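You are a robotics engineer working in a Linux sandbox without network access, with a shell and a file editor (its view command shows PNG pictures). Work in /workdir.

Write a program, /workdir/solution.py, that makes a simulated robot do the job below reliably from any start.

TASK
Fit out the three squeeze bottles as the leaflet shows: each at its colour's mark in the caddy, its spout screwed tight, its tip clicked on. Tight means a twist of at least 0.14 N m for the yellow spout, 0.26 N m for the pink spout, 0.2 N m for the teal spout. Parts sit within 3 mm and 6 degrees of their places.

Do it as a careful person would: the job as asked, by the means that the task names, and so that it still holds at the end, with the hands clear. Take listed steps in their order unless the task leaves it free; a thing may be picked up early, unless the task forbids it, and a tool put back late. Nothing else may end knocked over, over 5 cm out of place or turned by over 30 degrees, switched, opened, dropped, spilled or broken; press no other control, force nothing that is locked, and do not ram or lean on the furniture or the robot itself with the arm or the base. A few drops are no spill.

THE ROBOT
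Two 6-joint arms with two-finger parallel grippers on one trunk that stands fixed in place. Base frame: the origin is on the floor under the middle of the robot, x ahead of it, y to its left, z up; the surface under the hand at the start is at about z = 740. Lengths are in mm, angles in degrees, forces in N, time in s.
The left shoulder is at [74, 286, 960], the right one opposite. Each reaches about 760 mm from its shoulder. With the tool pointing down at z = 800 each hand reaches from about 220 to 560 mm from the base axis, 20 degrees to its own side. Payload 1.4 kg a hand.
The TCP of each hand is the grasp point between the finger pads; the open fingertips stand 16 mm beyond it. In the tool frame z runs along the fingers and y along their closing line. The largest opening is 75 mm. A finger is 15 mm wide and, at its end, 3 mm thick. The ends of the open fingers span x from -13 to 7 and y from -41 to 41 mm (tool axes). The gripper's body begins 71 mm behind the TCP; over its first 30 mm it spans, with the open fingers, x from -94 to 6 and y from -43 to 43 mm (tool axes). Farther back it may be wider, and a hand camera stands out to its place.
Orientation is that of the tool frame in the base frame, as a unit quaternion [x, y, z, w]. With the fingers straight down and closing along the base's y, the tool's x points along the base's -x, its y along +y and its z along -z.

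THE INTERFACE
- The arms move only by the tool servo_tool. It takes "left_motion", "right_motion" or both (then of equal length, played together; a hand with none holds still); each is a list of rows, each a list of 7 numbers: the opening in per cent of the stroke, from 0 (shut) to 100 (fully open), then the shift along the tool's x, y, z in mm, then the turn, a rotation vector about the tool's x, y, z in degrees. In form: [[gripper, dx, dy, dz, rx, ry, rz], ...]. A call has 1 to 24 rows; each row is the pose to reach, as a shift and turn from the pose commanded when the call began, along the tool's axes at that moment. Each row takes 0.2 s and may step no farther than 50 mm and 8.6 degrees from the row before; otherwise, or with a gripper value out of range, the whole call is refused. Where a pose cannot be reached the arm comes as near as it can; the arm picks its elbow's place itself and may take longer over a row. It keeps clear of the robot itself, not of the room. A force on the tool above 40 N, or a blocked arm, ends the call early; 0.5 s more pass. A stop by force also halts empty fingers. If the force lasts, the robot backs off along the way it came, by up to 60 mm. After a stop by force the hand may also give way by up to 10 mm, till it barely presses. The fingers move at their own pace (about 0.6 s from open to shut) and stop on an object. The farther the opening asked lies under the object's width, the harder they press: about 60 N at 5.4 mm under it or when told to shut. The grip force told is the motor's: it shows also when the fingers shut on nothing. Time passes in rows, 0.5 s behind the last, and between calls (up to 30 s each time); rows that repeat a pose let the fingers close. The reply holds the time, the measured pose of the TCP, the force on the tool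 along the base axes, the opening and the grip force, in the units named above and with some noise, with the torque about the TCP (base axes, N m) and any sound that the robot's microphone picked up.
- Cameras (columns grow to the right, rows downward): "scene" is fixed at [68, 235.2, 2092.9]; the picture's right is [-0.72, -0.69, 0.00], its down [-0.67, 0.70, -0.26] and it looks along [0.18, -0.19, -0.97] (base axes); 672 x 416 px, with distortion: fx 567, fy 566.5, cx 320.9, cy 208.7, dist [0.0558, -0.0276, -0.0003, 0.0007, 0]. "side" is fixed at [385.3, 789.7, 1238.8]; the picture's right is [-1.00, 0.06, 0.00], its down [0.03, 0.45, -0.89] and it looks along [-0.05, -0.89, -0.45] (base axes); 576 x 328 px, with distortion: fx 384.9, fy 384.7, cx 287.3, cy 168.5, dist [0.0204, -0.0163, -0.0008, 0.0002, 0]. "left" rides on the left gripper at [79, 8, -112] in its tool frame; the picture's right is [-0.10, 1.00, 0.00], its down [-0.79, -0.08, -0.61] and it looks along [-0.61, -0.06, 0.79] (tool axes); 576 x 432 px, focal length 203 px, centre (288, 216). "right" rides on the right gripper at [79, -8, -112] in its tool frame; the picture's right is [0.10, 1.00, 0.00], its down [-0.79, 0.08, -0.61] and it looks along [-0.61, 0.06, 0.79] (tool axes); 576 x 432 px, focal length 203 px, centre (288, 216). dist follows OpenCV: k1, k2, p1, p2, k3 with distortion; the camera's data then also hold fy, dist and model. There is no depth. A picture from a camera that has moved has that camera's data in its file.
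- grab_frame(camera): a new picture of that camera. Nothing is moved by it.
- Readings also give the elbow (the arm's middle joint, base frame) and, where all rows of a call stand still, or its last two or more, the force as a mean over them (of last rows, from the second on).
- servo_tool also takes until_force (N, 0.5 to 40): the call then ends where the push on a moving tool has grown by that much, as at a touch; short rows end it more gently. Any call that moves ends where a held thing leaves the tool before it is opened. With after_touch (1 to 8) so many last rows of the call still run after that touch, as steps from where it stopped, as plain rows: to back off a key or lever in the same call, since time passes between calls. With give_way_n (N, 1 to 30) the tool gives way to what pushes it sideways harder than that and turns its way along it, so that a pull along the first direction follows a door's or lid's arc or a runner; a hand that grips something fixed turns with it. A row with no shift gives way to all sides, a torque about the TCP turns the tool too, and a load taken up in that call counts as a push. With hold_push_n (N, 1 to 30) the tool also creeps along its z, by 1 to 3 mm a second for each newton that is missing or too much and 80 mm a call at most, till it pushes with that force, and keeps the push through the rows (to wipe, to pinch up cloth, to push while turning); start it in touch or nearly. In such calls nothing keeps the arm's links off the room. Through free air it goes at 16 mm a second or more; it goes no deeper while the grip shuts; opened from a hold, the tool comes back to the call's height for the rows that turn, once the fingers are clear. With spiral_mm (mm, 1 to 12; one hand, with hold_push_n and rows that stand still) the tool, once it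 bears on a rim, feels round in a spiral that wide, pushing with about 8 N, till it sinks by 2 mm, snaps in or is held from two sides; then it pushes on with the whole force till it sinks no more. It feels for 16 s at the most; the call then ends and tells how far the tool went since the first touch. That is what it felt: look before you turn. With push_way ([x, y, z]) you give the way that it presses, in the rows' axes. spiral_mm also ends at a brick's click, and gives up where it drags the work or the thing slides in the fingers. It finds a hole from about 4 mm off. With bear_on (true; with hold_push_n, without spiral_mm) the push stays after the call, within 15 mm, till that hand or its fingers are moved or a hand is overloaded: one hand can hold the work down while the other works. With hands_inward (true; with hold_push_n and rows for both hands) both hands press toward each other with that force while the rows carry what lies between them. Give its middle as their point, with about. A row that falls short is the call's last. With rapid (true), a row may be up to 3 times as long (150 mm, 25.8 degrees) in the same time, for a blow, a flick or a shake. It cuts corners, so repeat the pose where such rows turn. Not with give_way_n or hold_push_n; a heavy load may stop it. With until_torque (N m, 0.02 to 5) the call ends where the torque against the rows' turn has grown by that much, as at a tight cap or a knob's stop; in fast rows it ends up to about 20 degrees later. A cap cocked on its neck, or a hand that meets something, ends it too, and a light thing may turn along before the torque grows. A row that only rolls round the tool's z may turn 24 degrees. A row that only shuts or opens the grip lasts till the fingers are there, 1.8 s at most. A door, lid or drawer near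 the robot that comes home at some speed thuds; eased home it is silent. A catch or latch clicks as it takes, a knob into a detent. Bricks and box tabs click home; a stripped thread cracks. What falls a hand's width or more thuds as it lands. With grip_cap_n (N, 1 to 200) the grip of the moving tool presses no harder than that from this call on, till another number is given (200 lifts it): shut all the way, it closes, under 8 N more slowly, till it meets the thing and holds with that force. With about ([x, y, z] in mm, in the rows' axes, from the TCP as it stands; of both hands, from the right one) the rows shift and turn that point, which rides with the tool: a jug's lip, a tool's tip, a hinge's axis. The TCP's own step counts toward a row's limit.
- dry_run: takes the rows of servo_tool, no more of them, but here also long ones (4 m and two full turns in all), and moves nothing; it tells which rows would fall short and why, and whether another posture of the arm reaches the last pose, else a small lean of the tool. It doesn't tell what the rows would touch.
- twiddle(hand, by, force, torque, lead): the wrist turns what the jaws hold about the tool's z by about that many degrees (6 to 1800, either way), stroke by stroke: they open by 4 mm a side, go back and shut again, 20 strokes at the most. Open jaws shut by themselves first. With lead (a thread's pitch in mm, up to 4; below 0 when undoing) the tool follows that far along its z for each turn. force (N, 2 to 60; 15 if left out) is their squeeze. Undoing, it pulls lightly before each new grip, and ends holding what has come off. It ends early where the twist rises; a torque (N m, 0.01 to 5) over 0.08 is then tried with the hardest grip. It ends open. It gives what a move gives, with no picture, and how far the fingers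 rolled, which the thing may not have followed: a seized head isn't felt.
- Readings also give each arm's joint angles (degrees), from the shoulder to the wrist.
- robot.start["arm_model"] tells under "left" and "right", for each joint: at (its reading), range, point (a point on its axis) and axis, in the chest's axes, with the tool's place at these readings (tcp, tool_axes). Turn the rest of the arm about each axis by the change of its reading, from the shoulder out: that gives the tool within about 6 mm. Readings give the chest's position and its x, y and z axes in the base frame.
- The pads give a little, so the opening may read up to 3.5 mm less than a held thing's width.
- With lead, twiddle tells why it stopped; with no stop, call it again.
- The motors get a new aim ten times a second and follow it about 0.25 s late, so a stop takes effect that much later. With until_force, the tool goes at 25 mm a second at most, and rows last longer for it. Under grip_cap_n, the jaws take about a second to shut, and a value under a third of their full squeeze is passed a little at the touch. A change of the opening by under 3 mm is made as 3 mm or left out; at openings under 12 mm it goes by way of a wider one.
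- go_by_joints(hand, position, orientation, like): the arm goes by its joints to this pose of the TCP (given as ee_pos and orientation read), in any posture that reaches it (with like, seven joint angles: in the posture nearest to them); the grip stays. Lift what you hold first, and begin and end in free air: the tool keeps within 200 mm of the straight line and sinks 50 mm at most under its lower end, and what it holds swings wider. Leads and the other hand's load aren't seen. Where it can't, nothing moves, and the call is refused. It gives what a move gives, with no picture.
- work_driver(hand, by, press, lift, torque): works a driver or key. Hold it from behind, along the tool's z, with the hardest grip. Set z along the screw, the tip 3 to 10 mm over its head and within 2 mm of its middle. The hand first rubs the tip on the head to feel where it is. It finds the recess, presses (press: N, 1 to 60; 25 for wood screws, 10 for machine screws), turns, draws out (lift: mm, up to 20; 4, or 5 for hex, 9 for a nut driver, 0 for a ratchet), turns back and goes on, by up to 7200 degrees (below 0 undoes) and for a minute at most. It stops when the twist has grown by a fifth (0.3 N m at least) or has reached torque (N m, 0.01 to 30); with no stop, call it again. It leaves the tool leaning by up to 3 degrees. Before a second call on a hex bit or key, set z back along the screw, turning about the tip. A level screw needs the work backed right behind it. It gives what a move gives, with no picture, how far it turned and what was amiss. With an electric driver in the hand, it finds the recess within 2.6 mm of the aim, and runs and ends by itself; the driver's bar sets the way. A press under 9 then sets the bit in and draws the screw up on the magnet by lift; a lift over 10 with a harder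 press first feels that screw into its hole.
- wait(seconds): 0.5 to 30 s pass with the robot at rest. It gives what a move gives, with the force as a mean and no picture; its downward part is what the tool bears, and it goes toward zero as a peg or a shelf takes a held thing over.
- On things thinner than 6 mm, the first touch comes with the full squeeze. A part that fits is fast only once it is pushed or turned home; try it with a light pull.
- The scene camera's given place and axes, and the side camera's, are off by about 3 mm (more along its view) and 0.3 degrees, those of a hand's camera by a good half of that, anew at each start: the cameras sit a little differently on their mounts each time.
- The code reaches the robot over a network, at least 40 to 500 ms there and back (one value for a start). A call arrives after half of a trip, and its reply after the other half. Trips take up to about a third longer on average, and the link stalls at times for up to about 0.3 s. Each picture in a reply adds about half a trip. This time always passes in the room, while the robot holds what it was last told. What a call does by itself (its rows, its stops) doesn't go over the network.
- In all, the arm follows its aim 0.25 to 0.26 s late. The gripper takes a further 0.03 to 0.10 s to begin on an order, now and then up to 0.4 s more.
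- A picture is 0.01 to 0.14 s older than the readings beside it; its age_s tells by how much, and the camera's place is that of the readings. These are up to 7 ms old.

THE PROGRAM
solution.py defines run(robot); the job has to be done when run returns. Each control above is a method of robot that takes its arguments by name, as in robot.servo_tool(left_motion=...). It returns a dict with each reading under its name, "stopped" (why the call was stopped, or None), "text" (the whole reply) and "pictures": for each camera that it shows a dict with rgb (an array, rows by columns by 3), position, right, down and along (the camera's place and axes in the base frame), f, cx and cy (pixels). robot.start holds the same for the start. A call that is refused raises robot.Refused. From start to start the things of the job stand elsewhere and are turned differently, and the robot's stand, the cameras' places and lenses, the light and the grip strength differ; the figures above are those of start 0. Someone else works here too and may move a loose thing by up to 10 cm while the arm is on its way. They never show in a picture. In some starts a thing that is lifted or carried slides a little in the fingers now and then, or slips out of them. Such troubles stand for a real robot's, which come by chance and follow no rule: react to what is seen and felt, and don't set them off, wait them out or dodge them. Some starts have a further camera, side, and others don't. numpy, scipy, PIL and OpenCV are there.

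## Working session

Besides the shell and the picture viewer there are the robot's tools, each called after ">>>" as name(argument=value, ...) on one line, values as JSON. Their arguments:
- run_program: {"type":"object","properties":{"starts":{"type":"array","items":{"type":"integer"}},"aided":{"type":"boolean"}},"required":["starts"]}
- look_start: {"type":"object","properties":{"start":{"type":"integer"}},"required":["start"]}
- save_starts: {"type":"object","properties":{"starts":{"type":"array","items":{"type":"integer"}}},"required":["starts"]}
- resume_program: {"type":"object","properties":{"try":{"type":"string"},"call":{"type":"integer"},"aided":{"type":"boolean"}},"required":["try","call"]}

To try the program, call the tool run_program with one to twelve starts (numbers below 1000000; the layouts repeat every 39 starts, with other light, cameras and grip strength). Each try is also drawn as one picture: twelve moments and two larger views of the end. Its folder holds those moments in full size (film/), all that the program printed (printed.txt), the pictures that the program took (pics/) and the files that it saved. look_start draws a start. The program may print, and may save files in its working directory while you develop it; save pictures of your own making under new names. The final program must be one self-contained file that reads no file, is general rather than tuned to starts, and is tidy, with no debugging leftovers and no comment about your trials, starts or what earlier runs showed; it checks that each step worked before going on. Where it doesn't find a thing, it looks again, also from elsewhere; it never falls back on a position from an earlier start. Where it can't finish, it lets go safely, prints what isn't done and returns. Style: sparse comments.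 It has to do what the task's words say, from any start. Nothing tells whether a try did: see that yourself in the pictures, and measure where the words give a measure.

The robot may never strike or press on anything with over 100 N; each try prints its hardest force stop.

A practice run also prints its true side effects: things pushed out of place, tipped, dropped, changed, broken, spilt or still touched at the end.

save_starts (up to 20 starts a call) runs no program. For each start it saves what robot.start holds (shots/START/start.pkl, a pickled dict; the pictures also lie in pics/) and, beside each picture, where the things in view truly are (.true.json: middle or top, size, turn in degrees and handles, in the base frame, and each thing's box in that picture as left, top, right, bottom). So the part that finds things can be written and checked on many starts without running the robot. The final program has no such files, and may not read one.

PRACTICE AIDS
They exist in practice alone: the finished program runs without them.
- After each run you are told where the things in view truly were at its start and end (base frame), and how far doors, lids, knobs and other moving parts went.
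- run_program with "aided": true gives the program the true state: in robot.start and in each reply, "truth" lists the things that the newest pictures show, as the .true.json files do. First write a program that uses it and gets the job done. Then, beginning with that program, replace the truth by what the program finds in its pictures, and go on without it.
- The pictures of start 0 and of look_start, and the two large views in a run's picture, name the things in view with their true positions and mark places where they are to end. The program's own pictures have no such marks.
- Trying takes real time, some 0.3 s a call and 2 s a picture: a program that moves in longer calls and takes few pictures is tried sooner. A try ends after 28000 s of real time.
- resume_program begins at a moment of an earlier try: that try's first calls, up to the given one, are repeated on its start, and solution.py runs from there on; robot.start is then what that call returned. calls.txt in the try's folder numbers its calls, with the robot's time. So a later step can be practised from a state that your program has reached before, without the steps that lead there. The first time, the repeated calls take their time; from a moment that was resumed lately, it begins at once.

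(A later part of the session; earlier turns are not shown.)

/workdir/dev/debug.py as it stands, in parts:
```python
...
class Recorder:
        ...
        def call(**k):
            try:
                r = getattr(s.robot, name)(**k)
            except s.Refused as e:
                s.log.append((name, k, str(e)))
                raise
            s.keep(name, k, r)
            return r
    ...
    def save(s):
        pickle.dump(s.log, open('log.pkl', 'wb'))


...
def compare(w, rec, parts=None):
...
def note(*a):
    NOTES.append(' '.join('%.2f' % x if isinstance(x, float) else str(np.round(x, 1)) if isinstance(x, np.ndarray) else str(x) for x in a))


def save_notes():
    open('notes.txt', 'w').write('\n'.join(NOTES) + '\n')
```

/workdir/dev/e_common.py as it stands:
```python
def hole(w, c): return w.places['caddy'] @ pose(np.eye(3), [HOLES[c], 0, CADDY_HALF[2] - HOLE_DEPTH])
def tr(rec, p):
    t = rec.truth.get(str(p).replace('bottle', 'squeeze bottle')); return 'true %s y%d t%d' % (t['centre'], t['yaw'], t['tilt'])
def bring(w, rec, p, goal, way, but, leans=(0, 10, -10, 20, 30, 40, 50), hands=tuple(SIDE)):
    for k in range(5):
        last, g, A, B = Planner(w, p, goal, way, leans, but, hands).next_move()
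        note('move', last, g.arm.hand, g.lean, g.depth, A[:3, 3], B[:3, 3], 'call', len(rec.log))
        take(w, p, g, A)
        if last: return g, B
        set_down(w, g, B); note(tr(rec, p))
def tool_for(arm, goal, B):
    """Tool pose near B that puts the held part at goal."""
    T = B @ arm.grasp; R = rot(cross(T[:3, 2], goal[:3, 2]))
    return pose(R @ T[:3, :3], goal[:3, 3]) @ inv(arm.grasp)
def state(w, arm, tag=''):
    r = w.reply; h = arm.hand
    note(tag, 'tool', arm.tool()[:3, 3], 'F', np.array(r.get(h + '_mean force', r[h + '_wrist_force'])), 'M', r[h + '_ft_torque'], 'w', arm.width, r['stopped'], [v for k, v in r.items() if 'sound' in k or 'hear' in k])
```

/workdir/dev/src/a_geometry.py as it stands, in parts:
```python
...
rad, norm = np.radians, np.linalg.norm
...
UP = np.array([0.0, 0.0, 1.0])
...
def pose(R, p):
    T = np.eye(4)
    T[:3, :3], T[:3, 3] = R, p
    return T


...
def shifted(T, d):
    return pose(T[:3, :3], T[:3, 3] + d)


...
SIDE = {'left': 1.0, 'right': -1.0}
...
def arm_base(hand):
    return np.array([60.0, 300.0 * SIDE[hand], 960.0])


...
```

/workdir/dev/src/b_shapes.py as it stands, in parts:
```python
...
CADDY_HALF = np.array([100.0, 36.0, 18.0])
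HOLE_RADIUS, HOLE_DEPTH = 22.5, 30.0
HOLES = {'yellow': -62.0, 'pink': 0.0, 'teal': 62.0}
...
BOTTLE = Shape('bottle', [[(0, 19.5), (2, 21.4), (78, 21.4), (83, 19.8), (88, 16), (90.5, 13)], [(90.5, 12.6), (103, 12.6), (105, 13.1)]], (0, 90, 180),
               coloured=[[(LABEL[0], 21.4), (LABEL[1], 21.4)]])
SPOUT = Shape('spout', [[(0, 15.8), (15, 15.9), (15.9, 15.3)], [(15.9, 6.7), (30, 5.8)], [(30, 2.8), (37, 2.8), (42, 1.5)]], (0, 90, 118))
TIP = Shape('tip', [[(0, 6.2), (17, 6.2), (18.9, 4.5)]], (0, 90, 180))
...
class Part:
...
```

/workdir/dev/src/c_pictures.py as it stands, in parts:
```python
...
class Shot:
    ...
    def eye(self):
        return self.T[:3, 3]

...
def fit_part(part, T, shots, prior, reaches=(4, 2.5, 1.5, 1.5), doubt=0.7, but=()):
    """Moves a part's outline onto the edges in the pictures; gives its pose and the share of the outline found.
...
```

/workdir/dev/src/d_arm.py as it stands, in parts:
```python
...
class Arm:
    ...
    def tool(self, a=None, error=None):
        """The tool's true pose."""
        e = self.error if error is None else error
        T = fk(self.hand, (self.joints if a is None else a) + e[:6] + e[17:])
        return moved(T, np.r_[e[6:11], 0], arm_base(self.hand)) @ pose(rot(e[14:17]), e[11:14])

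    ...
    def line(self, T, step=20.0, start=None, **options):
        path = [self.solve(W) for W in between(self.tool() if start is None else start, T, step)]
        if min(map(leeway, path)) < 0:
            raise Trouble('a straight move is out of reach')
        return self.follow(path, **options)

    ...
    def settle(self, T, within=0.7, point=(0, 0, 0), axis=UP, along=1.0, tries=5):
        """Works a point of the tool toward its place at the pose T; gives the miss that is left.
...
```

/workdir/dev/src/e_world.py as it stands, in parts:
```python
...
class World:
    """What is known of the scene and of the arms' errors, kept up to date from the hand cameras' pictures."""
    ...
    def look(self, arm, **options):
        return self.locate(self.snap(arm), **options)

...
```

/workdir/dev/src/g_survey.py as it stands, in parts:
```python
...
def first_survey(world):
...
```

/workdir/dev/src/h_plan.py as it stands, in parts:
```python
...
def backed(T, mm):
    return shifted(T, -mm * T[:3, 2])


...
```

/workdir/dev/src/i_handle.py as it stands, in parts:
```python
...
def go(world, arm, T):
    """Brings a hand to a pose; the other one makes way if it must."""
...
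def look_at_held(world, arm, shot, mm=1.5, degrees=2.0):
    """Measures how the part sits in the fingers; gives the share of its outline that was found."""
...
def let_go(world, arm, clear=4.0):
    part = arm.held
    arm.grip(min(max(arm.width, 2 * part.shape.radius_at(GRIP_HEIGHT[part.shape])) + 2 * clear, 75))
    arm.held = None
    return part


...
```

```bash
cd /workdir/dev; cat src/f_parts.py src/g_survey.py src/h_plan.py src/i_handle.py
```

```text
# ---------------------------------------------------------------- finding the parts

AXES = [direction(tilt, heading) for tilt in (0, 25, 45, 60, 75, 90, 105, 118, 135, 155, 180)
        for heading in np.linspace(0, 360, max(int(20 * np.sin(rad(tilt))), 1), endpoint=False)]
FACE_AREA = {BOTTLE: (250, 2200), SPOUT: (380, 1500), TIP: (70, 450)}


class Blob:
    """A patch of one colour in a picture."""

    def __init__(self, shot, pixels):
        self.shot, self.pixels, self.uv = shot, pixels, pixels.mean(0)
        self.ray = shot.ray(self.uv)
        self.whole = shot.in_clear(pixels[:, None] + 2 * circle(4)[:, :2]).mean() > 0.985

    def area(self, point):
        """Square millimetres that it covers across the line of sight, if it lies at that point."""
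        return len(self.pixels) * local(self.shot.T, point)[2] ** 3 / norm(point - self.shot.eye) / self.shot.f ** 2

    def miss(self, point):
        return norm(cross(point - self.shot.eye, self.ray))


def paint(shot, shape, T, corner, size):
    """The coloured surface of a part, as it would show in a window of the picture."""
    mask = np.zeros(size[::-1], np.uint8)
    for P in shape.coloured:
        uv = shot.project(apply(T, P)) - corner
        out = uv - uv.mean(0)
        uv = ((uv - 0.45 * out / (norm(out, axis=1, keepdims=True) + 1e-6)) * 8).round().astype(np.int32)
        cv2.fillConvexPoly(mask, cv2.convexHull(uv), 1, shift=3)
    h = local(T, shot.eye)[2]
    if shape is BOTTLE and not LABEL[0] < h < LABEL[1]:
        cv2.fillConvexPoly(mask, cv2.convexHull(uv[:16] if h < LABEL[0] else uv[16:]), 0, shift=3)
    return mask


def blobs_of(world, shot, colour):
    mask = shot.colour_mask(colour).copy()
    for part in world.parts.values():
        if part.colour == colour and part.T is not None and local(shot.T, part.middle)[2] > 40:
            mask &= 1 - cv2.dilate(paint(shot, part.shape, part.T, 0, shot.size), np.ones((5, 5)))
    C = world.places['caddy']
    mark = apply(C, grid(HOLES[colour] + np.array([-19, 19]), [-CADDY_HALF[1]], [-11, 11]))
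    if local(C, shot.eye)[1] < -CADDY_HALF[1] and (local(shot.T, mark)[:, 2] > 20).all():
        window = cv2.fillConvexPoly(np.zeros_like(mask), cv2.convexHull(shot.project(mark).round().astype(np.int32)), 1)
        mask &= 1 - cv2.dilate(window, np.ones((3, 3)))
    count, labels, stats, _ = cv2.connectedComponentsWithStats(cv2.morphologyEx(mask, cv2.MORPH_CLOSE, np.ones((3, 3))))
    found = []
    for i in range(1, count):
        x, y, w, h, area = stats[i]
        if 10 <= area < 20000:
            found.append(Blob(shot, np.argwhere(labels[y:y + h, x:x + w] == i)[:, ::-1] + [x, y]))
    return [blob for blob in found if blob.ray[2] < -0.25]


def crossing(eyes, rays):
    across = [np.eye(3) - np.outer(ray, ray) for ray in rays]
    return np.linalg.solve(sum(across) + 1e-9 * np.eye(3), sum(A @ eye for A, eye in zip(across, eyes)))


def sightings(world, blobs):
    """Points where the rays of blobs from several pictures meet, each with those blobs."""
    groups = {}
    for a, b in itertools.combinations(blobs, 2):
        if a.shot is b.shot or angle(a.ray, b.ray) < 8:
            continue
        point = crossing([a.shot.eye, b.shot.eye], [a.ray, b.ray])
        slack = 3 + 0.28 * np.sqrt(a.area(point).clip(0))
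        if not (TABLE - 5 < point[2] < 930 and 170 < point[0] < 800 and abs(point[1]) < 620) or a.miss(point) > slack / 2:
            continue
        group = tuple(c for c in blobs if c.miss(point) < slack and c.area(point) > 25)
        if len({c.shot for c in group}) > 1:
            groups[group] = crossing([c.shot.eye for c in group], [c.ray for c in group])
    found, used = [], set()
    for group in sorted(groups, key=lambda g: (-len(g), sum(c.miss(groups[g]) for c in g))):
        on_leaflet = box_distance(groups[group][None], world.places['leaflet'] @ SHEET, SHEET_HALF + [5, 5, 9])[0] < 5
        if len(set(group) - used) > 1 and not on_leaflet:
            found.append((groups[group], group))
        used |= set(group)
    return found


def likeness(shape, T, views):
    """How well a part at T matches its blobs, each shifted onto it, and the shift in space that would need."""
    overlaps, aims = [], []
    middle = apply(T, shape.coloured[0].mean(0))
    for blob, corner, window in views:
        shift = np.zeros(2)
        for final in (False, True):
            mask = paint(blob.shot, shape, T, corner - shift, np.array(window.shape[::-1]))
            m = cv2.moments(mask, True)
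            if not final and m['m00']:
                shift = blob.uv - corner - np.array([m['m10'], m['m01']]) / m['m00']
        overlaps.append((mask & window).sum() / (mask | window).sum())
        aims.append(blob.shot.ray(blob.shot.project(middle) + shift))
    return np.mean(overlaps), crossing([view[0].shot.eye for view in views], aims) - middle


def recognise(world, part, point, blobs):
    """The part's best pose at a sighting, with a score from 0 to 1."""
    shape = part.shape
    ranked = sorted(blobs, key=lambda b: (not b.whole, -len(b.pixels) * b.area(point)))
    if not FACE_AREA[shape][0] < ranked[0].area(point) < FACE_AREA[shape][1]:
        return 0.0, None
    chosen = [ranked[0]]
    for blob in ranked[1:]:
        if len(chosen) < 3 and all(blob.shot is not c.shot and angle(blob.ray, c.ray) > 7 for c in chosen):
            chosen.append(blob)
    if len(chosen) < 2:
        return 0.0, None
    views = []
    for blob in chosen:
        half = int(np.abs(blob.pixels - blob.uv).max() * 1.5) + 6
        corner, window = blob.uv.round().astype(int) - half, np.zeros((2 * half, 2 * half), np.uint8)
        window[tuple((blob.pixels - corner).T[::-1])] = 1
        views.append((blob, corner, window))
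    guesses = []
    for axis in AXES:
        T = pose(frame(axis), point - axis * shape.coloured[0][:, 2].mean())
        overlap, shift = likeness(shape, T, views)
        guesses.append((overlap, shifted(T, shift)))
    guesses.sort(key=lambda g: -g[0])
    shots, tried, best = list(dict.fromkeys(b.shot for b in ranked))[:6], [], (0.0, None)
    for overlap, T in guesses:
        if len(tried) == 4 or overlap < max(0.4, guesses[0][0] - 0.15):
            break
        if any(angle(T[:3, 2], axis) < 50 for axis in tried):
            continue
        tried.append(T[:3, 2])
        T, _ = fit_part(part, T, shots, lambda T: np.zeros(1), (3, 2))
        afloat = abs(world.ground(apply(T, shape.cloud), but=('leaflet',)).min())
        T, share = fit_part(part, T, shots, world.resting(part, T, tilt=world.rest_tilt(part, T)), (2, 2, 1.5))
        score = (likeness(shape, T, views)[0] + share) / 2 - 0.02 * max(afloat - 3, 0)
        note('   cand', part, likeness(shape, T, views)[0], share, afloat, angle(T[:3, 2], UP))
        best = max(best, (score, T), key=lambda b: b[0])
    return best


def find_parts(world, shots):
    """Looks in the pictures for the parts whose places are unknown."""
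    for colour in HOLES:
        missing = [part for part in world.parts.values() if part.colour == colour and part.T is None]
        if not missing:
            continue
        seen = sightings(world, [blob for shot in shots for blob in blobs_of(world, shot, colour)])[:8]
        options = [(*recognise(world, part, *sighting), part, sighting[0], len(sighting[1]))
                   for part in missing for sighting in seen]
        taken = []
        for score, T, part, point, count in sorted(options, key=lambda o: -o[0] - 0.02 * min(o[4], 5)):
            if score > 0.45 and part.T is None and all(norm(point - other) > 15 for other in taken):
                part.T, part.score = T, score
                taken.append(point)


# ---------------------------------------------------------------- looking round

# The left hand's lookouts as x, y, z, heading and lean; the right hand's are their mirror images.
LOOKOUTS = [(270, 110, 975, -10, -5), (290, 340, 985, 15, 0), (400, 340, 965, 5, 15), (400, 230, 955, -50, 10),
            (385, 110, 960, -5, 20)]
FURTHER_LOOKOUTS = [(320, 200, 950, -90, 0), (330, 380, 950, 70, 0), (440, 160, 960, 30, 20), (250, 260, 940, 0, -10),
                    (400, 30, 975, -45, 30)]


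def look_round(world, lookouts):
    shots = []
    for arm in sorted(world.arms.values(), key=lambda arm: abs(arm.tool()[1, 3])):
        side = SIDE[arm.hand]
        if arm.held:
            continue
        world.other(arm).park()
        for x, y, z, heading, lean in lookouts:
            a = arm.solve(pose(attitude(heading * side, lean), [x, y * side, z]))
            if leeway(a) > 1 and world.gap(arm, a) > 20 and arm.route(arm.joints, a):
                arm.travel(a)
                shots.append(world.snap(arm))
    return shots


def first_survey(world):
    shots = [world.snap(arm) for arm in world.arms.values()] + look_round(world, LOOKOUTS)
    world.find_board(shots)
    for shot in shots + shots:
        world.locate(shot)
    world.find_leaflet(shots)
    world.find_caddy(shots)
    for shot in shots + shots:
        world.locate(shot, reach=8)
    world.level_caddy()
    for shot in shots:
        world.locate(shot, reach=4)
    sure = world.read_marks(shots)
    for shot in shots:
        world.note_solids(shot)
    find_parts(world, shots)
    return shots, sure


# ---------------------------------------------------------------- planning grasps

# For each shape: where on its axis it is gripped, how far that lies beyond the TCP, the squeeze,
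# and how far from upright it may be let go.
GRIP_HEIGHT = {BOTTLE: 66.0, SPOUT: 8.5, TIP: 11.5}
GRIP_DEPTHS = {BOTTLE: (4.0,), SPOUT: (9.0, 12.0), TIP: (9.0, 11.0, 13.0)}
SQUEEZE = {BOTTLE: 25.0, SPOUT: 30.0, TIP: 30.0}
RELEASE_TILTS = {BOTTLE: (0,), SPOUT: (0, 8, 16, 24), TIP: (0, 5, 10)}
ROOM, APPROACH = 4.0, 32.0


class Grasp:
    """A way to hold a part: lean is the tool's lean when the part is upright."""

    def __init__(self, arm, shape, lean, depth, height=None):
        self.arm, self.shape, self.lean, self.depth = arm, shape, lean, depth
        self.height = GRIP_HEIGHT[shape] if height is None else height
        self.point = np.array([1.0, 0, depth])
        self.on_part = pose(attitude(0, lean), UP * self.height) @ pose(np.eye(3), -self.point)
        self.width = 2 * shape.radius_at(self.height)

    def tool(self, T, spin):
        return T @ pose(rz(rad(spin)), [0, 0, 0]) @ self.on_part


def backed(T, mm):
    return shifted(T, -mm * T[:3, 2])


def best_tool(world, grasp, part, T, spins, clear, way=None, but=(), spare=4.0):
    """The best tool pose for a grasp on a part at T, as (cost, pose), or None.

    The fingers stand clear by so many millimetres a side; way is the shift from which the part is brought."""
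    arm, options = grasp.arm, []
    for spin in spins:
        tool = grasp.tool(T, spin)
        a = arm.solve(tool)
        if leeway(a) > spare:
            options.append((10 / leeway(a) + abs(a[5]) / 3 + abs(a[4]) / 3, a, tool))
    best, opening = None, grasp.width + 2 * clear
    for cost, a, tool in sorted(options, key=lambda o: o[0]):
        if best and cost >= best[0]:
            break
        gap = world.gap(arm, a, but=(part, *but), opening=opening)
        if gap < ROOM:
            continue
        others = [arm.solve(W) for W in (backed(tool, APPROACH), shifted(tool, UP * 25 if way is None else way))]
        if min(map(leeway, others)) > 1.5 and all(world.gap(arm, q, but=(part, *but), opening=opening) > ROOM for q in others):
            wider = world.gap(arm, a, but=(part, *but), opening=opening + 12)
            cost += 2 / gap + (wider < ROOM) * 0.6
            if not best or cost < best[0]:
                best = cost, tool
    return best


def upright(T):
    return angle(T[:3, 2], UP) < 15


def spins_for(T):
    return range(0, 360, 15) if angle(T[:3, 2], UP) % 165 < 15 else (0, 180, -12, 12, 168, 192)


def laid(world, shape, spot, axis):
    """The pose of a part that is set down with its middle over the spot."""
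    T = pose(frame(axis), np.r_[spot, 0] - axis * shape.length / 2)
    return shifted(T, UP * (world.floor(np.r_[spot, 0][None])[0] - apply(T, shape.cloud)[:, 2].min()))


def free_spots(world, part, radius):
    """Level places with so much room around them, each with the room that it has."""
    spots = grid(np.arange(230, 620, 15), np.arange(-450, 451, 15), [0])
    spots[:, 2] = world.floor(spots)
    edge = np.abs(box_distance(spots * [1, 1, 0], world.places['board'] * [[1], [1], [0], [1]] + np.diag([0, 0, 1, 0]),
                               BOARD_HALF + [0, 0, 500]))
    on_table = local(world.places['board'], spots)[:, 1] * np.sign(world.places['board'][0, 1]) > -BOARD_HALF[1] - 15
    spots = spots[(edge > radius + 6) & on_table]
    room = np.full(len(spots), 90.0)
    for other in world.parts.values():
        if other is not part and other.T is not None:
            room = np.minimum(room, norm(spots[:, None, :2] - apply(other.T, other.shape.cloud[::3])[:, :2], axis=2).min(1))
    room = np.minimum(room, box_distance(spots + UP * 10, world.places['caddy'], CADDY_HALF))
    room = np.minimum(room, box_distance(spots, world.places['leaflet'] @ SHEET, SHEET_HALF))
    keep = room > radius + 14
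    return spots[keep, :2], room[keep] - radius


class Planner:
    """Finds the next move that brings a part nearer to its place: straight there, or to where it can be gripped anew."""

    def __init__(self, world, part, goal, way, leans, but=(), hands=tuple(SIDE)):
        self.world, self.part, self.shape = world, part, part.shape
        self.finals, self.direct_from = [], {}
        for hand in hands:
            found = 0
            for lean in leans:
                for depth in GRIP_DEPTHS[self.shape][:2]:
                    grasp = Grasp(world.arms[hand], self.shape, lean, depth)
                    place = best_tool(world, grasp, part, goal, range(0, 360, 15), 3, way, but, spare=7.0)
                    if place:
                        self.finals.append((place[0] + abs(lean) / 15, grasp, place[1]))
                        found += 1
                if found >= 4:
                    break
        self.finals.sort(key=lambda f: f[0])

    def pick(self, grasp, T):
        return best_tool(self.world, grasp, self.part, T, spins_for(T), 5)

    def direct(self, T):
        best = None
        for cost, grasp, place in self.finals if upright(T) else ():
            pick = (not best or cost < best[0]) and self.pick(grasp, T)
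            if pick and (not best or cost + pick[0] < best[0]):
                best = cost + pick[0], grasp, pick[1], place
        return best

    def spots(self, T, radius, count):
        """Free spots, the handy ones first and no two close together."""
        spots, room = free_spots(self.world, self.part, radius)
        hands = [min(SIDE, key=lambda hand: norm(arm_base(hand) - T[:3, 3])), self.finals[0][1].arm.hand]
        cost = norm(spots - T[:2, 3], axis=1) / 250 + 25 / room
        for hand in hands:
            cost += ((norm(spots - arm_base(hand)[:2], axis=1) - 330) / 130) ** 2
        chosen = []
        for spot in spots[np.argsort(cost)]:
            if len(chosen) < count and all(norm(spot - other) > 40 for other in chosen):
                chosen.append(spot)
        return chosen

    def picks(self, T):
        tilt = angle(T[:3, 2], UP)
        leans = {round(sign * tilt + lean) for sign in (1, -1) for lean in np.arange(-48, 61, 4 if tilt > 15 else 12)}
        found = []
        for arm in self.world.arms.values():
            for lean in leans:
                for depth in GRIP_DEPTHS[self.shape]:
                    grasp = Grasp(arm, self.shape, (lean + 180) % 360 - 180, depth)
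                    pick = self.pick(grasp, T)
                    if pick:
                        found.append((pick[0] + depth / 8, grasp, pick[1]))
        return sorted(found, key=lambda f: f[0])

    def standing_move(self, T, picks):
        """A move that leaves the part upright where it can be taken to its place."""
        best, tried = None, 0
        picks = [pick for pick in picks if -75 < pick[1].lean < 85]
        for spot in self.spots(T, self.shape.radius, 14) if picks else ():
            key = tuple(spot)
            if key not in self.direct_from:
                self.direct_from[key] = self.direct(laid(self.world, self.shape, spot, UP))
            if not self.direct_from[key]:
                continue
            for tilt in RELEASE_TILTS[self.shape]:
                for cost, grasp, pick in picks:
                    cost += self.direct_from[key][0] / 2 + tilt / 12
                    lean = grasp.lean - np.sign(grasp.lean) * tilt
                    if (best and cost + 0.8 >= best[0]) or not -50 < lean < 72:
                        continue
                    for place in self.places(grasp, spot, np.sign(grasp.lean) * tilt):
                        if not best or cost + place[0] < best[0]:
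                            best = cost + place[0], grasp, pick, place[1]
            tried += bool(best)
            if tried == 3:
                break
        return best

    def places(self, grasp, spot, tilt):
        radial = np.degrees(np.arctan2(*(spot - arm_base(grasp.arm.hand)[:2])[::-1]))
        for heading in radial + np.array([0, -30, 30, -65, 65, -100, 100]):
            T = laid(self.world, self.shape, spot, direction(tilt, heading))
            place = best_tool(self.world, grasp, self.part, T, [0 if tilt > 0 else 180] if tilt else [heading], 4)
            if place:
                yield place

    def lying_move(self, T, picks):
        """A move that leaves the part lying where it can be stood up."""
        for spot in self.spots(T, np.hypot(self.shape.length / 2, self.shape.radius), 10):
            for arm, sign in itertools.product(sorted(self.world.arms.values(), key=lambda a: norm(arm_base(a.hand)[:2] - spot)), (1,)):
                radial = np.degrees(np.arctan2(*(spot - arm_base(arm.hand)[:2])[::-1]))
                for heading in radial + np.array([180, 135, -135, 90, -90, 45, -45, 0]):
                    S = laid(self.world, self.shape, spot, direction(90, heading))
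                    moves = []
                    for cost, grasp, pick in picks[:40]:
                        place = best_tool(self.world, grasp, self.part, S, (0, 180), 4)
                        if place:
                            moves.append((cost + place[0], grasp, pick, place[1]))
                    if moves and self.standing_move(S, self.picks(S)):
                        return min(moves, key=lambda m: m[0])
        return None

    def next_move(self):
        """Gives whether the move is the last, the grasp, and the tool's poses at its start and end."""
        if not self.finals:
            raise Trouble(f'no hand reaches the place of the {self.part}')
        T = self.part.T
        move = self.direct(T)
        if move:
            return (True, *move[1:])
        picks = self.picks(T)
        move = self.standing_move(T, picks) or self.lying_move(T, picks)
        if not move:
            raise Trouble(f'no way to take the {self.part}')
        return (False, *move[1:])


# ---------------------------------------------------------------- taking and setting down

def go(world, arm, T):
    """Brings a hand to a pose; the other one makes way if it must."""
    a, other = arm.solve(T), world.other(arm)
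    if leeway(a) < 0:
        raise Trouble(f'the {arm.hand} hand does not reach')
    if not other.held and (norm(other.tool()[:3, 3] - T[:3, 3]) < 380 or not arm.route(arm.joints, a)):
        other.park()
    arm.travel(a)


def look_at_loose(world, arm, part, reaches=(7, 4, 2.5, 1.5, 1.5)):
    """Measures a loose part from close by; gives the motion by which it was off."""
    shot, old = world.look(arm), part.T
    T, share = fit_part(part, old, [shot], world.resting(part, old, 5, world.rest_tilt(part, old)), reaches, 0.1)
    note('loose', part, share, T[:3, 3] - old[:3, 3], angle(T[:3, 2], old[:3, 2]))
    if share < 0.35:
        part.T = None
        raise Trouble(f'the {part} is not where it was')
    part.T = T
    return T @ inv(old)


def look_at_held(world, arm, shot, mm=1.5, degrees=2.0):
    """Measures how the part sits in the fingers; gives the share of its outline that was found."""
    part, tool, expected = arm.held, shot.T @ inv(arm.camera), arm.grasp
    grip = UP * GRIP_HEIGHT[part.shape]

    def prior(T):
        G = inv(tool) @ T
        return np.r_[(apply(G, grip) - apply(expected, grip)) / [mm, 0.4, mm],
                     (G[:3, 2] - expected[:3, 2]) / rad([degrees, 0.7, degrees])]

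    T, share = fit_part(part, tool @ expected, [shot], prior, (6, 4, 2.5, 1.5, 1.5), 0.05)
    G = inv(tool) @ T
    note('held', part, share, apply(G, grip) - apply(expected, grip), np.degrees(G[:3, 2] - expected[:3, 2]))
    arm.grasp, part.T = G, arm.tool() @ G
    return share


def take(world, part, grasp, tool):
    arm = grasp.arm
    roomy = [clear for clear in (5, 8, 11)
             if clear == 5 or world.gap(arm, arm.solve(tool), (part,), grasp.width + 2 * clear) > ROOM]
    arm.opening = min(grasp.width + 2 * roomy[-1], 75)
    go(world, arm, backed(tool, APPROACH))
    tool = look_at_loose(world, arm, part) @ tool
    arm.line(backed(tool, 14), 8)
    tool = look_at_loose(world, arm, part, (3, 2, 1.5)) @ tool
    arm.settle(backed(tool, 14), 1.5, grasp.point, tool[:3, 2], 0.3, tries=2)
    arm.line(tool, 5)
    miss = arm.settle(tool, 0.9, grasp.point, tries=4)
    before = inv(arm.tool()) @ part.T
    width = arm.grip(0, grip_cap_n=SQUEEZE[part.shape])
    note('gripped', part, miss, width, arm.reading('gripper_force'))
    if not grasp.width - 5 < width < grasp.width + 3:
        arm.grip(grasp.width + 10)
        arm.line(backed(arm.tool(), APPROACH))
        part.T = None
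        raise Trouble(f'the grip missed the {part}')
    axis = unit(before[:3, 2] * [1, 0, 1])
    point = apply(before, UP * grasp.height) * [1, 0, 1]
    arm.held, arm.grasp = part, pose(rot(cross(before[:3, 2], axis)) @ before[:3, :3], point - grasp.height * axis)
    arm.line(shifted(arm.tool(), UP * 25), 8)
    look_at_held(world, arm, world.look(arm))


def let_go(world, arm, clear=4.0):
    part = arm.held
    arm.grip(min(max(arm.width, 2 * part.shape.radius_at(GRIP_HEIGHT[part.shape])) + 2 * clear, 75))
    arm.held = None
    return part


def set_down(world, grasp, tool):
    arm, part = grasp.arm, grasp.arm.held
    planned = tool @ inv(grasp.on_part)
    tool = shifted(tool, (apply(planned, UP * part.shape.length / 2) - apply(tool @ arm.grasp, UP * part.shape.length / 2)))
    P = apply(tool @ arm.grasp, part.shape.cloud)
    tool = shifted(tool, -UP * (P[:, 2] - world.floor(P)).min())
    go(world, arm, shifted(tool, UP * 22))
    look_at_held(world, arm, world.look(arm))
    P = apply(tool @ arm.grasp, part.shape.cloud)
    tool = shifted(tool, -UP * (P[:, 2] - world.floor(P)).min())
    arm.line(tool, 5)
    miss = arm.settle(tool, 0.8, grasp.point, UP, 1.0, tries=3)
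    note('down', part, miss, apply(arm.tool() @ arm.grasp, part.shape.cloud)[:, 2].min(), part.tilt)
    let_go(world, arm)
    rest = min(part.shape.rests, key=lambda t: abs(t - part.tilt))
    part.T = laid(world, part.shape, part.middle[:2], direction(rest, np.degrees(np.arctan2(part.axis[1], part.axis[0]))))
    arm.line(backed(arm.tool(), APPROACH), 6)
    look_at_loose(world, arm, part, (10, 6, 4, 2.5, 1.5))
```

```bash
cd /workdir/dev; cat build.py debug.py e_common.py e2.py replay.py t20.py lv.py pm.py; cd ..; python tab.py | head -30
```

```text
import glob,sys
def source(upto='z'):
    return ''.join(open(f).read() for f in sorted(glob.glob('/workdir/dev/src/*.py')) if f.split('/')[-1][0]<=upto)
if __name__=='__main__':
    s=source()+''.join('\n\n'+open('/workdir/dev/'+f).read() for f in sys.argv[1:])
    open('/workdir/solution.py','w').write(s); compile(s,'solution.py','exec'); print(len(s.splitlines()),'lines')
import pickle, time, traceback
np.set_printoptions(precision=2, suppress=True, linewidth=170)


class Recorder:
    def __init__(s, robot):
        s.robot, s.start, s.Refused, s.log, s.truth = robot, robot.start, robot.Refused, [], {}
        s.keep('start', {}, robot.start)

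    def keep(s, name, k, r):
        for t in r.get('truth', []):
            s.truth[t['name']] = t
        r = dict(r)
        if 'pictures' in r:
            r['pictures'] = {c: dict(p, rgb=cv2.imencode('.png', p['rgb'])[1]) for c, p in r['pictures'].items() if c in SIDE}
        s.log.append((name, k, r))

    def __getattr__(s, name):
        def call(**k):
            try:
                r = getattr(s.robot, name)(**k)
            except s.Refused as e:
                s.log.append((name, k, str(e)))
                raise
            s.keep(name, k, r)
            return r
        return call

    def save(s):
        pickle.dump(s.log, open('log.pkl', 'wb'))


def true_frame(w, rec):
    """Takes the program's frame to the true one, by the board."""
    b = rec.truth['bottle board']; B = w.places['board']
    T = pose(rz(rad(b['yaw'])), b['centre'])
    if T[:3, 0] @ B[:3, 0] < 0: T = T @ pose(rz(np.pi), [0, 0, 0])
    return T @ inv(B)


def compare(w, rec, parts=None):
    G = true_frame(w, rec); out = []
    for p in parts or w.parts.values():
        t = rec.truth.get(str(p).replace('bottle', 'squeeze bottle'))
        if p.T is None or t is None: out.append(f'{p}: {"NOT FOUND" if p.T is None else "no truth"}'); continue
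        out.append('%s: %.2f %s t%d/%d' % (p, getattr(p, 'score', 0), (apply(G, p.middle) - t['centre']).round(1), round(p.tilt), t['tilt']))
    if not parts:
        t = rec.truth['bottle caddy']; C = G @ w.places['caddy']
        out.append('caddy %s yaw %.1f t%.0f/%d' % ((C[:3, 3] - t['centre']).round(1), (np.degrees(np.arctan2(C[1, 0], C[0, 0])) - t['yaw'] + 180) % 360 - 180, angle(C[:3, 2], UP), t['tilt']))
    return ' | '.join(out)


NOTES = []


def note(*a):
    NOTES.append(' '.join('%.2f' % x if isinstance(x, float) else str(np.round(x, 1)) if isinstance(x, np.ndarray) else str(x) for x in a))


def save_notes():
    open('notes.txt', 'w').write('\n'.join(NOTES) + '\n')
def hole(w, c): return w.places['caddy'] @ pose(np.eye(3), [HOLES[c], 0, CADDY_HALF[2] - HOLE_DEPTH])
def tr(rec, p):
    t = rec.truth.get(str(p).replace('bottle', 'squeeze bottle')); return 'true %s y%d t%d' % (t['centre'], t['yaw'], t['tilt'])
def bring(w, rec, p, goal, way, but, leans=(0, 10, -10, 20, 30, 40, 50), hands=tuple(SIDE)):
    for k in range(5):
        last, g, A, B = Planner(w, p, goal, way, leans, but, hands).next_move()
        note('move', last, g.arm.hand, g.lean, g.depth, A[:3, 3], B[:3, 3], 'call', len(rec.log))
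        take(w, p, g, A)
        if last: return g, B
        set_down(w, g, B); note(tr(rec, p))
def tool_for(arm, goal, B):
    """Tool pose near B that puts the held part at goal."""
    T = B @ arm.grasp; R = rot(cross(T[:3, 2], goal[:3, 2]))
    return pose(R @ T[:3, :3], goal[:3, 3]) @ inv(arm.grasp)
def state(w, arm, tag=''):
    r = w.reply; h = arm.hand
    note(tag, 'tool', arm.tool()[:3, 3], 'F', np.array(r.get(h + '_mean force', r[h + '_wrist_force'])), 'M', r[h + '_ft_torque'], 'w', arm.width, r['stopped'], [v for k, v in r.items() if 'sound' in k or 'hear' in k])
def run(robot):
    rec = Recorder(robot)
    try:
        import os; note(os.path.exists('/workdir/dev/build.py'), os.getcwd())
        w = World(rec); first_survey(w); note(compare(w, rec))
        c = min(HOLES, key=lambda c: norm(hole(w, c)[:2, 3] - arm_base('right')[:2]))
        b, s, t = (w.parts[c, k] for k in (BOTTLE, SPOUT, TIP))
        g, B = bring(w, rec, b, hole(w, c), UP * 45, []); arm = g.arm
        go(w, arm, shifted(tool_for(arm, hole(w, c), B), UP * 45))
        for up in (45, 35):
            look_at_held(w, arm, w.look(arm)); T = shifted(tool_for(arm, hole(w, c), B), UP * 35)
            note('settle', arm.settle(T, 0.6, arm.grasp[:3, 3], UP, 0.3))
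        for up in (25, 15, 8, 4, 0, -4):
            arm.line(shifted(tool_for(arm, hole(w, c), B), UP * up), 4, learn=up > 10); state(w, arm, 'in %d' % up)
        w.look(arm); note(tr(rec, b), b.T[:3, 3])
        let_go(w, arm); arm.line(backed(arm.tool(), 60), 8); w.look(arm); note(tr(rec, b))
        b.T = hole(w, c); b.T[2, 3] = rec.truth[c + ' squeeze bottle']['centre'][2] - 52.3
        goal = shifted(b.T, UP * 91)
        g, B = bring(w, rec, s, goal, UP * 28, [b]); arm = g.arm
        go(w, arm, shifted(tool_for(arm, goal, B), UP * 28))
        for k in range(2):
            shot = w.look(arm); look_at_held(w, arm, shot); old = b.T
            b.T, share = fit_part(b, old, [shot], lambda T: np.r_[(T[:3, 3] - old[:3, 3]) / [2, 2, .3], T[:2, 2] / .01], doubt=.1); note('bottle', share, b.T[:3, 3] - old[:3, 3])
            goal = b.T @ pose(np.eye(3), UP * 91)
            note('settle', arm.settle(shifted(tool_for(arm, goal, B), UP * 18), 0.5, arm.grasp[:3, 3], UP, 0.3))
        w.look(arm); note('CALL', len(rec.log), tr(rec, s), tr(rec, b))
        for up in (13, 9, 5, 0, -5):
            arm.line(shifted(tool_for(arm, goal, B), UP * up), 3, learn=False); state(w, arm, 'on %d' % up); w.look(arm); note(tr(rec, s), tr(rec, b))
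        note('CALL', len(rec.log))
        for k in range(2):
            r = w.call('twiddle', hand=arm.hand, by=180, force=20, lead=3); arm.aim = None; note(r['text'].split('\n')[-3:], [k for k in r if not k.startswith(('left_', 'right_'))]); w.look(arm); note(tr(rec, s), tr(rec, b))
    except Exception:
        note(traceback.format_exc()[-600:])
    finally:
        rec.save(); save_notes()
import build,pickle,sys,time;exec(build.source());exec(open('/workdir/dev/debug.py').read())
class Done(BaseException): pass
class Replay:
    class Refused(Exception): pass
    def __init__(s,run):
        s.L=pickle.load(open(f'/workdir/runs/{run}/log.pkl','rb'));s.i=0;s.truth={};s.start=s.next('start')
    def next(s,name):
        if s.i>=len(s.L): raise Done
        n,k,r=s.L[s.i];s.i+=1
        if n!=name: print('diverged at',s.i,n,name);raise Done
        if isinstance(r,str): raise s.Refused(r)
        r=dict(r)
        for t in r.get('truth',[]): s.truth[t['name']]=t
        if 'pictures' in r: r['pictures']={c:dict(p,rgb=cv2.imdecode(p['rgb'],1)) for c,p in r['pictures'].items()}
        return r
    def __getattr__(s,name): return lambda **k:s.next(name)
def rd(r,h): return pose(Rotation.from_quat(r[h+'_orientation']).as_matrix(),r[h+'_ee_pos'])
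def row(x): return pose(rot(rad(x[4:7])),x[1:4])
from replay import *
def feed(run,count=12):
    """World with the first pictures of a log, whatever moves lay between."""
    R=Replay(run);w=World(R);shots=[]
    while R.i<len(R.L) and len(shots)<count:
        n,k,_=R.L[R.i]
        if n=='grab_frame': shots.append(w.snap(w.arms[k['camera']]))
        else: w.reply=R.next(n)
    for n,k,r in R.L:
        if n=='grab_frame' :
            for t in r.get('truth',[]): R.truth.setdefault(t['name'],t)
    return R,w,shots
def surveyed(run,count=12):
    R,w,shots=feed(run,count)
    import replay
    w.snap=lambda arm:None;it=iter(shots[:2]);w.snap=lambda arm:next(it);replay.look_round=lambda w,l:shots[2:]
    t0=time.time();_,sure=first_survey(w);del w.snap
    return R,w,shots,sure,time.time()-t0
if __name__=='__main__':
  for run in sys.argv[1:]:
    R,w,shots,sure,t=surveyed(run);print(run,sure,round(t),compare(w,R).replace('yellow ','y').replace('pink ','p').replace('teal ','t'))
from replay import *
run,a,b=sys.argv[1],int(sys.argv[2]),int(sys.argv[3])
L=Replay(run).L;aim={h:rd(L[0][2],h) for h in SIDE};last=L[0][2]
for i,(n,k,r) in enumerate(L):
    if isinstance(r,str): print(i,n,'REFUSED',r);continue
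    if n=='go_by_joints': aim[k['hand']]=pose(Rotation.from_quat(k['orientation']).as_matrix(),k['position'])
    h=k.get('hand') or k.get('camera') or [x[:-7] for x in k if x.endswith('_motion')][:1];h=h[0] if isinstance(h,list) and h else h
    if n=='servo_tool': aim[h]=aim[h]@row(k[h+'_motion'][-1])
    if a<=i<=b:
        if n=='grab_frame' or not h: print(i,n,h);continue
        c,m,m0=ik(h,aim[h]),ik(h,rd(r,h)),ik(h,rd(last,h));F=np.array(r.get(h+'_mean force',r[h+'_wrist_force']))
        print(i,n[:5],h[0],len(k.get(h+'_motion',[])),np.array(r[h+'_ee_pos']),'mv',np.degrees(m-m0).round(1),'lag',None if c is None else np.degrees(c-m).round(1),'F',F.round(),'Mz',r[h+'_ft_torque'][2],'w',r[h+'_gripper_width'],r['stopped'] or '',{x:v for x,v in r.items() if not x.startswith(('left_','right_','chest','time','text','stopped','truth','pictures','right joints','left joints'))} or '')
    if 'left_ee_pos' in r: last=r
import sys,cv2,glob,numpy as np
run=sys.argv[1];fs=sorted(glob.glob(f'/workdir/runs/{run}/pics/*.png'))
sel=[fs[int(i)] for i in sys.argv[2].split(',')] if len(sys.argv)>2 else fs[-6:]
crop=len(sys.argv)>3
ims=[]
for f in sel:
    im=cv2.imread(f);im=cv2.resize(im[110:270,184:392],(416,320),interpolation=cv2.INTER_CUBIC) if crop else cv2.resize(im,(576,432))[:320,40:536]
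    im=im.copy();cv2.putText(im,f.split('/')[-1][:-4],(3,14),0,.5,(0,255,0));ims.append(im)
while len(ims)%3: ims.append(0*ims[0])
cv2.imwrite('/workdir/v1.png',np.vstack([np.hstack(ims[i:i+3]) for i in range(0,len(ims),3)]))
0 side caddy  400  -40 767 y -90 t  0 [200.0, 72.0, 36.0] board  365  -40 744 y -90 t  0 [560.0, 200.0, 9.0] leaf  666  -72 873 y-105 t  0 chest [0.2, -0.0, 960.1] []
     squee  454  122 801 y-151 t  0 |  406  293 761 y 179 t 90 |  318  195 801 y -54 t  0 [43.0, 43.0, 105.0]
     spout  427 -355 752 y-172 t118 |  291 -210 765 y -63 t 90 |  431 -196 765 y  67 t 90 [32.0, 32.0, 42.0]
     tip    343  -88 755 y  38 t 90 |  267   32 755 y  21 t 90 |  287  -63 755 y  59 t 90 [13.0, 13.0, 19.0]
1 side caddy  511   56 767 y  70 t  0 [200.0, 72.0, 36.0] board  415   60 744 y -90 t  0 [560.0, 200.0, 9.0] leaf  737   55 873 y -87 t  0 chest [-0.0, -0.1, 960.0] []
     squee  474  229 801 y-117 t  0 |  572  355 762 y -84 t 90 |  353  293 801 y-141 t  0 [43.0, 43.0, 105.0]
     spout  460 -190 765 y -14 t 90 |  336 -163 765 y  12 t 90 |  448 -119 765 y  11 t 90 [32.0, 32.0, 42.0]
     tip    420  -18 755 y  12 t 90 |  420  148 755 y -22 t 90 |  305   98 746 y-175 t 88 [13.0, 13.0, 19.0]
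2 side caddy  500   60 767 y -90 t  0 [200.0, 72.0, 36.0] board  465   60 744 y -90 t  0 [560.0, 200.0, 9.0] leaf NONE chest [0.2, -0.1, 960.0] []
     squee  456  230 801 y-117 t  0 |  543  309 801 y 134 t  0 |  302  309 761 y  91 t 90 [43.0, 43.0, 105.0]
     spout  458 -187 765 y-141 t 90 |  401 -108 765 y 103 t 90 |  549 -115 765 y 108 t 90 [32.0, 32.0, 42.0]
     tip    405  -10 758 y -90 t  0 |  405  184 755 y  32 t 90 |  421   45 755 y -58 t 90 [13.0, 13.0, 19.0]
3 side caddy  520   58 767 y 127 t  0 [200.0, 72.0, 36.0] board  465   60 744 y -90 t  0 [560.0, 200.0, 9.0] leaf NONE chest [0.1, -0.1, 959.9] []
     squee  542  209 801 y  84 t  0 |  619  317 784 y -18 t 57 |  452  226 801 y  85 t  0 [43.0, 43.0, 105.0]
     spout  487 -194 765 y -30 t 90 |  347 -191 752 y  52 t118 |  530 -105 765 y  -3 t 90 [32.0, 32.0, 42.0]
     tip    336   15 746 y-137 t 88 |  401  159 755 y  -6 t 90 |  357  114 750 y-153 t127 [13.0, 13.0, 19.0]
4 side caddy  443  -59 767 y  99 t  0 [200.0, 72.0, 36.0] board  364 -100 744 y -91 t  0 [560.0, 200.0, 9.0] leaf  663  -62 873 y -78 t  0 chest [0.0, 0.1, 960.0] []
     squee  413  108 801 y-112 t  0 |  441  170 801 y-180 t  0 |  347  238 761 y  -2 t 90 [43.0, 43.0, 105.0]
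     spout  440 -374 765 y  59 t 90 |  243 -321 752 y   5 t118 |  453 -258 765 y  33 t 90 [32.0, 32.0, 42.0]
     tip    350 -150 755 y  21 t 88 |  254  -26 746 y   3 t 90 |  313 -122 755 y -66 t 90 [13.0, 13.0, 19.0]
5 side caddy  451  -12 767 y -86 t  0 [200.0, 72.0, 36.0] board  415  -40 744 y -90 t  0 [560.0, 200.0, 9.0] leaf NONE chest [0.2, -0.0, 959.9] []
     squee  390  134 801 y  45 t  0 |  433  297 761 y 180 t 90 |  321  304 761 y-178 t 90 [43.0, 43.0, 105.0]
     spout  427 -284 765 y 114 t 90 |  319 -200 765 y   7 t 90 |  435 -198 765 y  35 t 90 [32.0, 32.0, 42.0]
     tip    324 -110 755 y 101 t 88 |  304   10 746 y  59 t 90 |  372  -70 755 y  -5 t 90 [13.0, 13.0, 19.0]
6 side caddy  457  125 767 y 116 t  0 [200.0, 72.0, 36.0] board  363  103 744 y -91 t  0 [560.0, 200.0, 9.0] leaf  684   57 873 y -80 t  0 chest [0.1, -0.2, 960.1] []
     squee  410  267 801 y -91 t  0 |  385  336 801 y-144 t  0 |  310  287 801 y  87 t  0 [43.0, 43.0, 105.0]
     spout  345 -228 752 y  43 t118 |  282  -57 765 y-147 t 90 |  347  -13 765 y 149 t 90 [32.0, 32.0, 42.0]
     tip    287   49 755 y-168 t 90 |  244  219 746 y 179 t 90 |  318   65 755 y -28 t 90 [13.0, 13.0, 19.0]
7 side caddy  390   85 767 y -95 t  0 [200.0, 72.0, 36.0] board  356   88 744 y -95 t  0 [560.0, 200.0, 9.0] leaf NONE chest [0.0, -0.1, 960.1] []
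     squee  437  242 801 y 164 t  0 |  474  341 801 y  69 t  0 |  290  303 801 y -15 t  0 [43.0, 43.0, 105.0]Traceback (most recent call last):
  File "/workdir/tab.py", line 13, in <module>
    print('    ',k[:5].ljust(5),' | '.join(f(c+' '+k) for c in ['yellow','pink','teal']), th['pink '+k]['size'])
    ~~~~~^^^^^^^^^^^^^^^^^^^^^^^^^^^^^^^^^^^^^^^^^^^^^^^^^^^^^^^^^^^^^^^^^^^^^^^^^^^^^^^^^^^^^^^^^^^^^^^^^^^^^^^
BrokenPipeError: [Errno 32] Broken pipe
```

```bash
cd /workdir; cat runs/008_start13/notes.txt | grep -v cand | cut -c1-260; ls runs/008_start13; cd dev; python pm.py 008_start13 -6,-5,-4,-3,-2,-1
```

```text
True /workdir/runs/008_start13
yellow bottle: 0.61 [0.5 1.2 0.2] t90/90 | pink bottle: 0.66 [-1.8  0.6  0.4] t0/0 | teal bottle: 0.63 [-1.7 -0.2  0.3] t0/0 | yellow spout: 0.70 [ 2.5 -1.1 -1.3] t118/118 | pink spout: 0.75 [ 0.6 -0.3 -0.9] t90/90 | teal spout: 0.69 [ 0.7  0.1 -0.8] t90/90 | 
move True left 20 4.00 [271.1 175.4 819.4] [424.1 -79.  825.1] call 25
loose teal bottle 0.44 [ 0.5 -0.2 -0.2] 0.19
loose teal bottle 0.43 [ 0.  -0.1  0.2] 0.13
gripped teal bottle 0.76 42.20 21.1
held teal bottle 0.41 [-0.5 -0.3 -1.6] [ 1.3 -0.1 -0.4]
held teal bottle 0.53 [0.2 0.  0. ] [-0.   0.3  0. ]
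settle 0.32
held teal bottle 0.57 [-0.  0.  0.] [-0.  0.  0.]
settle 1.12
in 25 tool [423.4 -77.7 842. ] F [ 4.2 -4.1  0.2] M [0.06, 0.03, 0.03] w 42.20 None []
in 15 tool [422.9 -77.9 834.6] F [ 4.4 -4.1  0. ] M [0.04, 0.01, 0.02] w 42.20 None []
in 8 tool [423.5 -78.2 830.7] F [ 3.2 -2.9  0.6] M [-0.01, 0.02, 0.0] w 42.20 None []
in 4 tool [423.4 -78.2 827. ] F [ 2.8 -2.2  0.3] M [-0.01, 0.03, 0.06] w 42.20 None []
in 0 tool [423.4 -78.3 826.5] F [-1.1  0.7  0.8] M [0.01, 0.07, 0.01] w 42.20 None []
in -4 tool [423.2 -78.3 826.1] F [-1.   0.9  3.8] M [0.0, 0.01, 0.03] w 42.20 None []
true [428.0, -70.0, 810.0] y73 t1 [424.9 -78.4 758.8]
true [427.0, -69.0, 809.0] y73 t0
move False right 54 12.00 [ 388.3 -207.8  773.8] [ 386.1 -227.   765.4] call 58
loose teal spout 0.54 [ 1.8  1.2 -0. ] 0.09
loose teal spout 0.58 [ 0.2 -0.2 -0.4] 0.31
gripped teal spout 1.30 30.60 29.0
held teal spout 0.60 [-1.   0.4 -0.9] [-0.1  0.2  0.1]
held teal spout 0.01 [-0.9  0.  -0.5] [-0.2  0.   0.3]
down teal spout 3.75 751.67 0.74
loose teal spout 0.29 [ 2.2 -0.8 -0.1] 0.01
ck (most recent call last):
  File "solution.py", line 1621, in run
    g, B = bring(w, rec, s, goal, UP * 28, [b]); arm = g.arm
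           ~~~~~^^^^^^^^^^^^^^^^^^^^^^^^^^^^^^^
  File "solution.py", line 1593, in bring
    set_down(w, g, B); note(tr(rec, p))
    ~~~~~~~~^^^^^^^^^
  File "solution.py", line 1518, in set_down
    look_at_loose(world, arm, part, (10, 6, 4, 2.5, 1.5))
    ~~~~~~~~~~~~~^^^^^^^^^^^^^^^^^^^^^^^^^^^^^^^^^^^^^^^^
  File "solution.py", line 1445, in look_at_loose
    raise Trouble(f'the {part} is not where it was')
<run_path>.Trouble: the teal spout is not where it was

calls.txt
film
film.png
log.pkl
notes.txt
pics
printed.txt
solution.py
```

View /workdir/start0/pics/000_side.png

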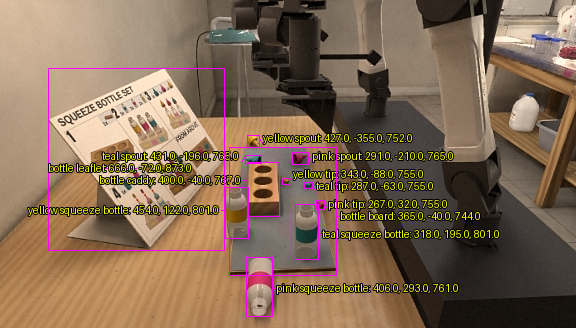

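```bash
cd /workdir/dev; sed -i 's/HOLE_RADIUS, HOLE_DEPTH = 22.5, 30.0/HOLE_RADIUS, HOLE_DEPTH = 22.5, 28.0/' src/b_shapes.py
sed -i 's/if share < 0.35:/if share < 0.15:/' src/i_handle.py
cat >> e_common.py <<'EOF'
SHAPES = {s.name: s for s in (BOTTLE, SPOUT, TIP)}
def dump(w, rec, tag, **extra):
    d = dict(errors=w.errors, spread=w.spread, places=w.places, extra=extra, truth=rec.truth,
             parts={(c, s.name): {k: v for k, v in p.__dict__.items() if k != 'shape'} for (c, s), p in w.parts.items()},
             arms={h: {k: ((v.colour, v.shape.name) if k == 'held' and v else v) for k, v in a.__dict__.items() if k not in ('rig', 'error')} for h, a in w.arms.items()})
    pickle.dump(d, open(tag + '.pkl', 'wb')); note('DUMP', tag, 'call', len(rec.log) - 1)
def load(rec, path):
    d = pickle.load(open('/workdir/runs/' + path + '.pkl', 'rb')); w = World.__new__(World)
    w.robot, w.reply, w.errors, w.spread, w.places = rec, rec.start, d['errors'], d['spread'], d['places']
    rec.truth = {**d['truth'], **rec.truth}
    w.parts, w.arms = {}, {}
    for (c, s), v in d['parts'].items():
        p = w.parts[c, SHAPES[s]] = Part(c, SHAPES[s]); p.__dict__.update(v)
    for h, v in d['arms'].items():
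        a = w.arms[h] = Arm.__new__(Arm); a.__dict__.update(v); a.rig, a.error = w, w.errors[w.SLOT[h]]
        if a.held: a.held = w.parts[a.held[0], SHAPES[a.held[1]]]
    return w, d['extra']
def rest_of(r): return {k: v for k, v in r.items() if not k.startswith(('left_', 'right_', 'chest', 'time', 'text', 'truth', 'pictures'))}
EOF
cat > e2.py <<'EOF'
def run(robot):
    rec = Recorder(robot)
    try:
        w = World(rec); first_survey(w); note(compare(w, rec))
        c = min(HOLES, key=lambda c: min(norm(hole(w, c)[:2, 3] - arm_base(h)[:2]) for h in SIDE))
        b, s, t = (w.parts[c, k] for k in (BOTTLE, SPOUT, TIP))
        g, B = bring(w, rec, b, hole(w, c), UP * 45, []); arm = g.arm
        go(w, arm, shifted(tool_for(arm, hole(w, c), B), UP * 45))
        for up in (45, 35):
            look_at_held(w, arm, w.look(arm)); T = shifted(tool_for(arm, hole(w, c), B), UP * 35)
            note('settle', arm.settle(T, 0.6, arm.grasp[:3, 3], UP, 0.3))
        for up in (20, 8, 0):
            arm.line(shifted(tool_for(arm, hole(w, c), B), UP * up), 4, learn=up > 10); state(w, arm, 'in %d' % up)
        let_go(w, arm); arm.line(backed(arm.tool(), 60), 8); w.look(arm); note(tr(rec, b))
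        b.T = hole(w, c); dump(w, rec, 'bottle', c=c)
        goal = shifted(b.T, UP * 91)
        g, B = bring(w, rec, s, goal, UP * 28, [b]); arm = g.arm
        go(w, arm, shifted(tool_for(arm, goal, B), UP * 28))
        for k in range(2):
            shot = w.look(arm); look_at_held(w, arm, shot); old = b.T
            b.T, share = fit_part(b, old, [shot], lambda T: np.r_[(T[:3, 3] - old[:3, 3]) / [2, 2, .3], T[:2, 2] / .01], doubt=.1); note('bottle', share, b.T[:3, 3] - old[:3, 3])
            goal = b.T @ pose(np.eye(3), UP * 91)
            note('settle', arm.settle(shifted(tool_for(arm, goal, B), UP * 18), 0.5, arm.grasp[:3, 3], UP, 0.3))
        w.look(arm); note(tr(rec, s), tr(rec, b)); dump(w, rec, 'over', c=c, B=B, goal=goal, hand=arm.hand)
        for up in (13, 9, 5, 0, -5):
            arm.line(shifted(tool_for(arm, goal, B), UP * up), 3, learn=False); state(w, arm, 'on %d' % up); w.look(arm); note(tr(rec, s), tr(rec, b))
        dump(w, rec, 'on', c=c, B=B, goal=goal, hand=arm.hand)
        for k in range(4):
            r = w.call('twiddle', hand=arm.hand, by=180, force=20, lead=3); arm.aim = None; note(rest_of(r), r['time_s']); state(w, arm); w.look(arm); note(tr(rec, s), tr(rec, b))
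    except Exception:
        note(traceback.format_exc()[-600:])
    finally:
        rec.save(); save_notes()
EOF
python build.py debug.py e_common.py e2.py
```

```text
1657 lines
```

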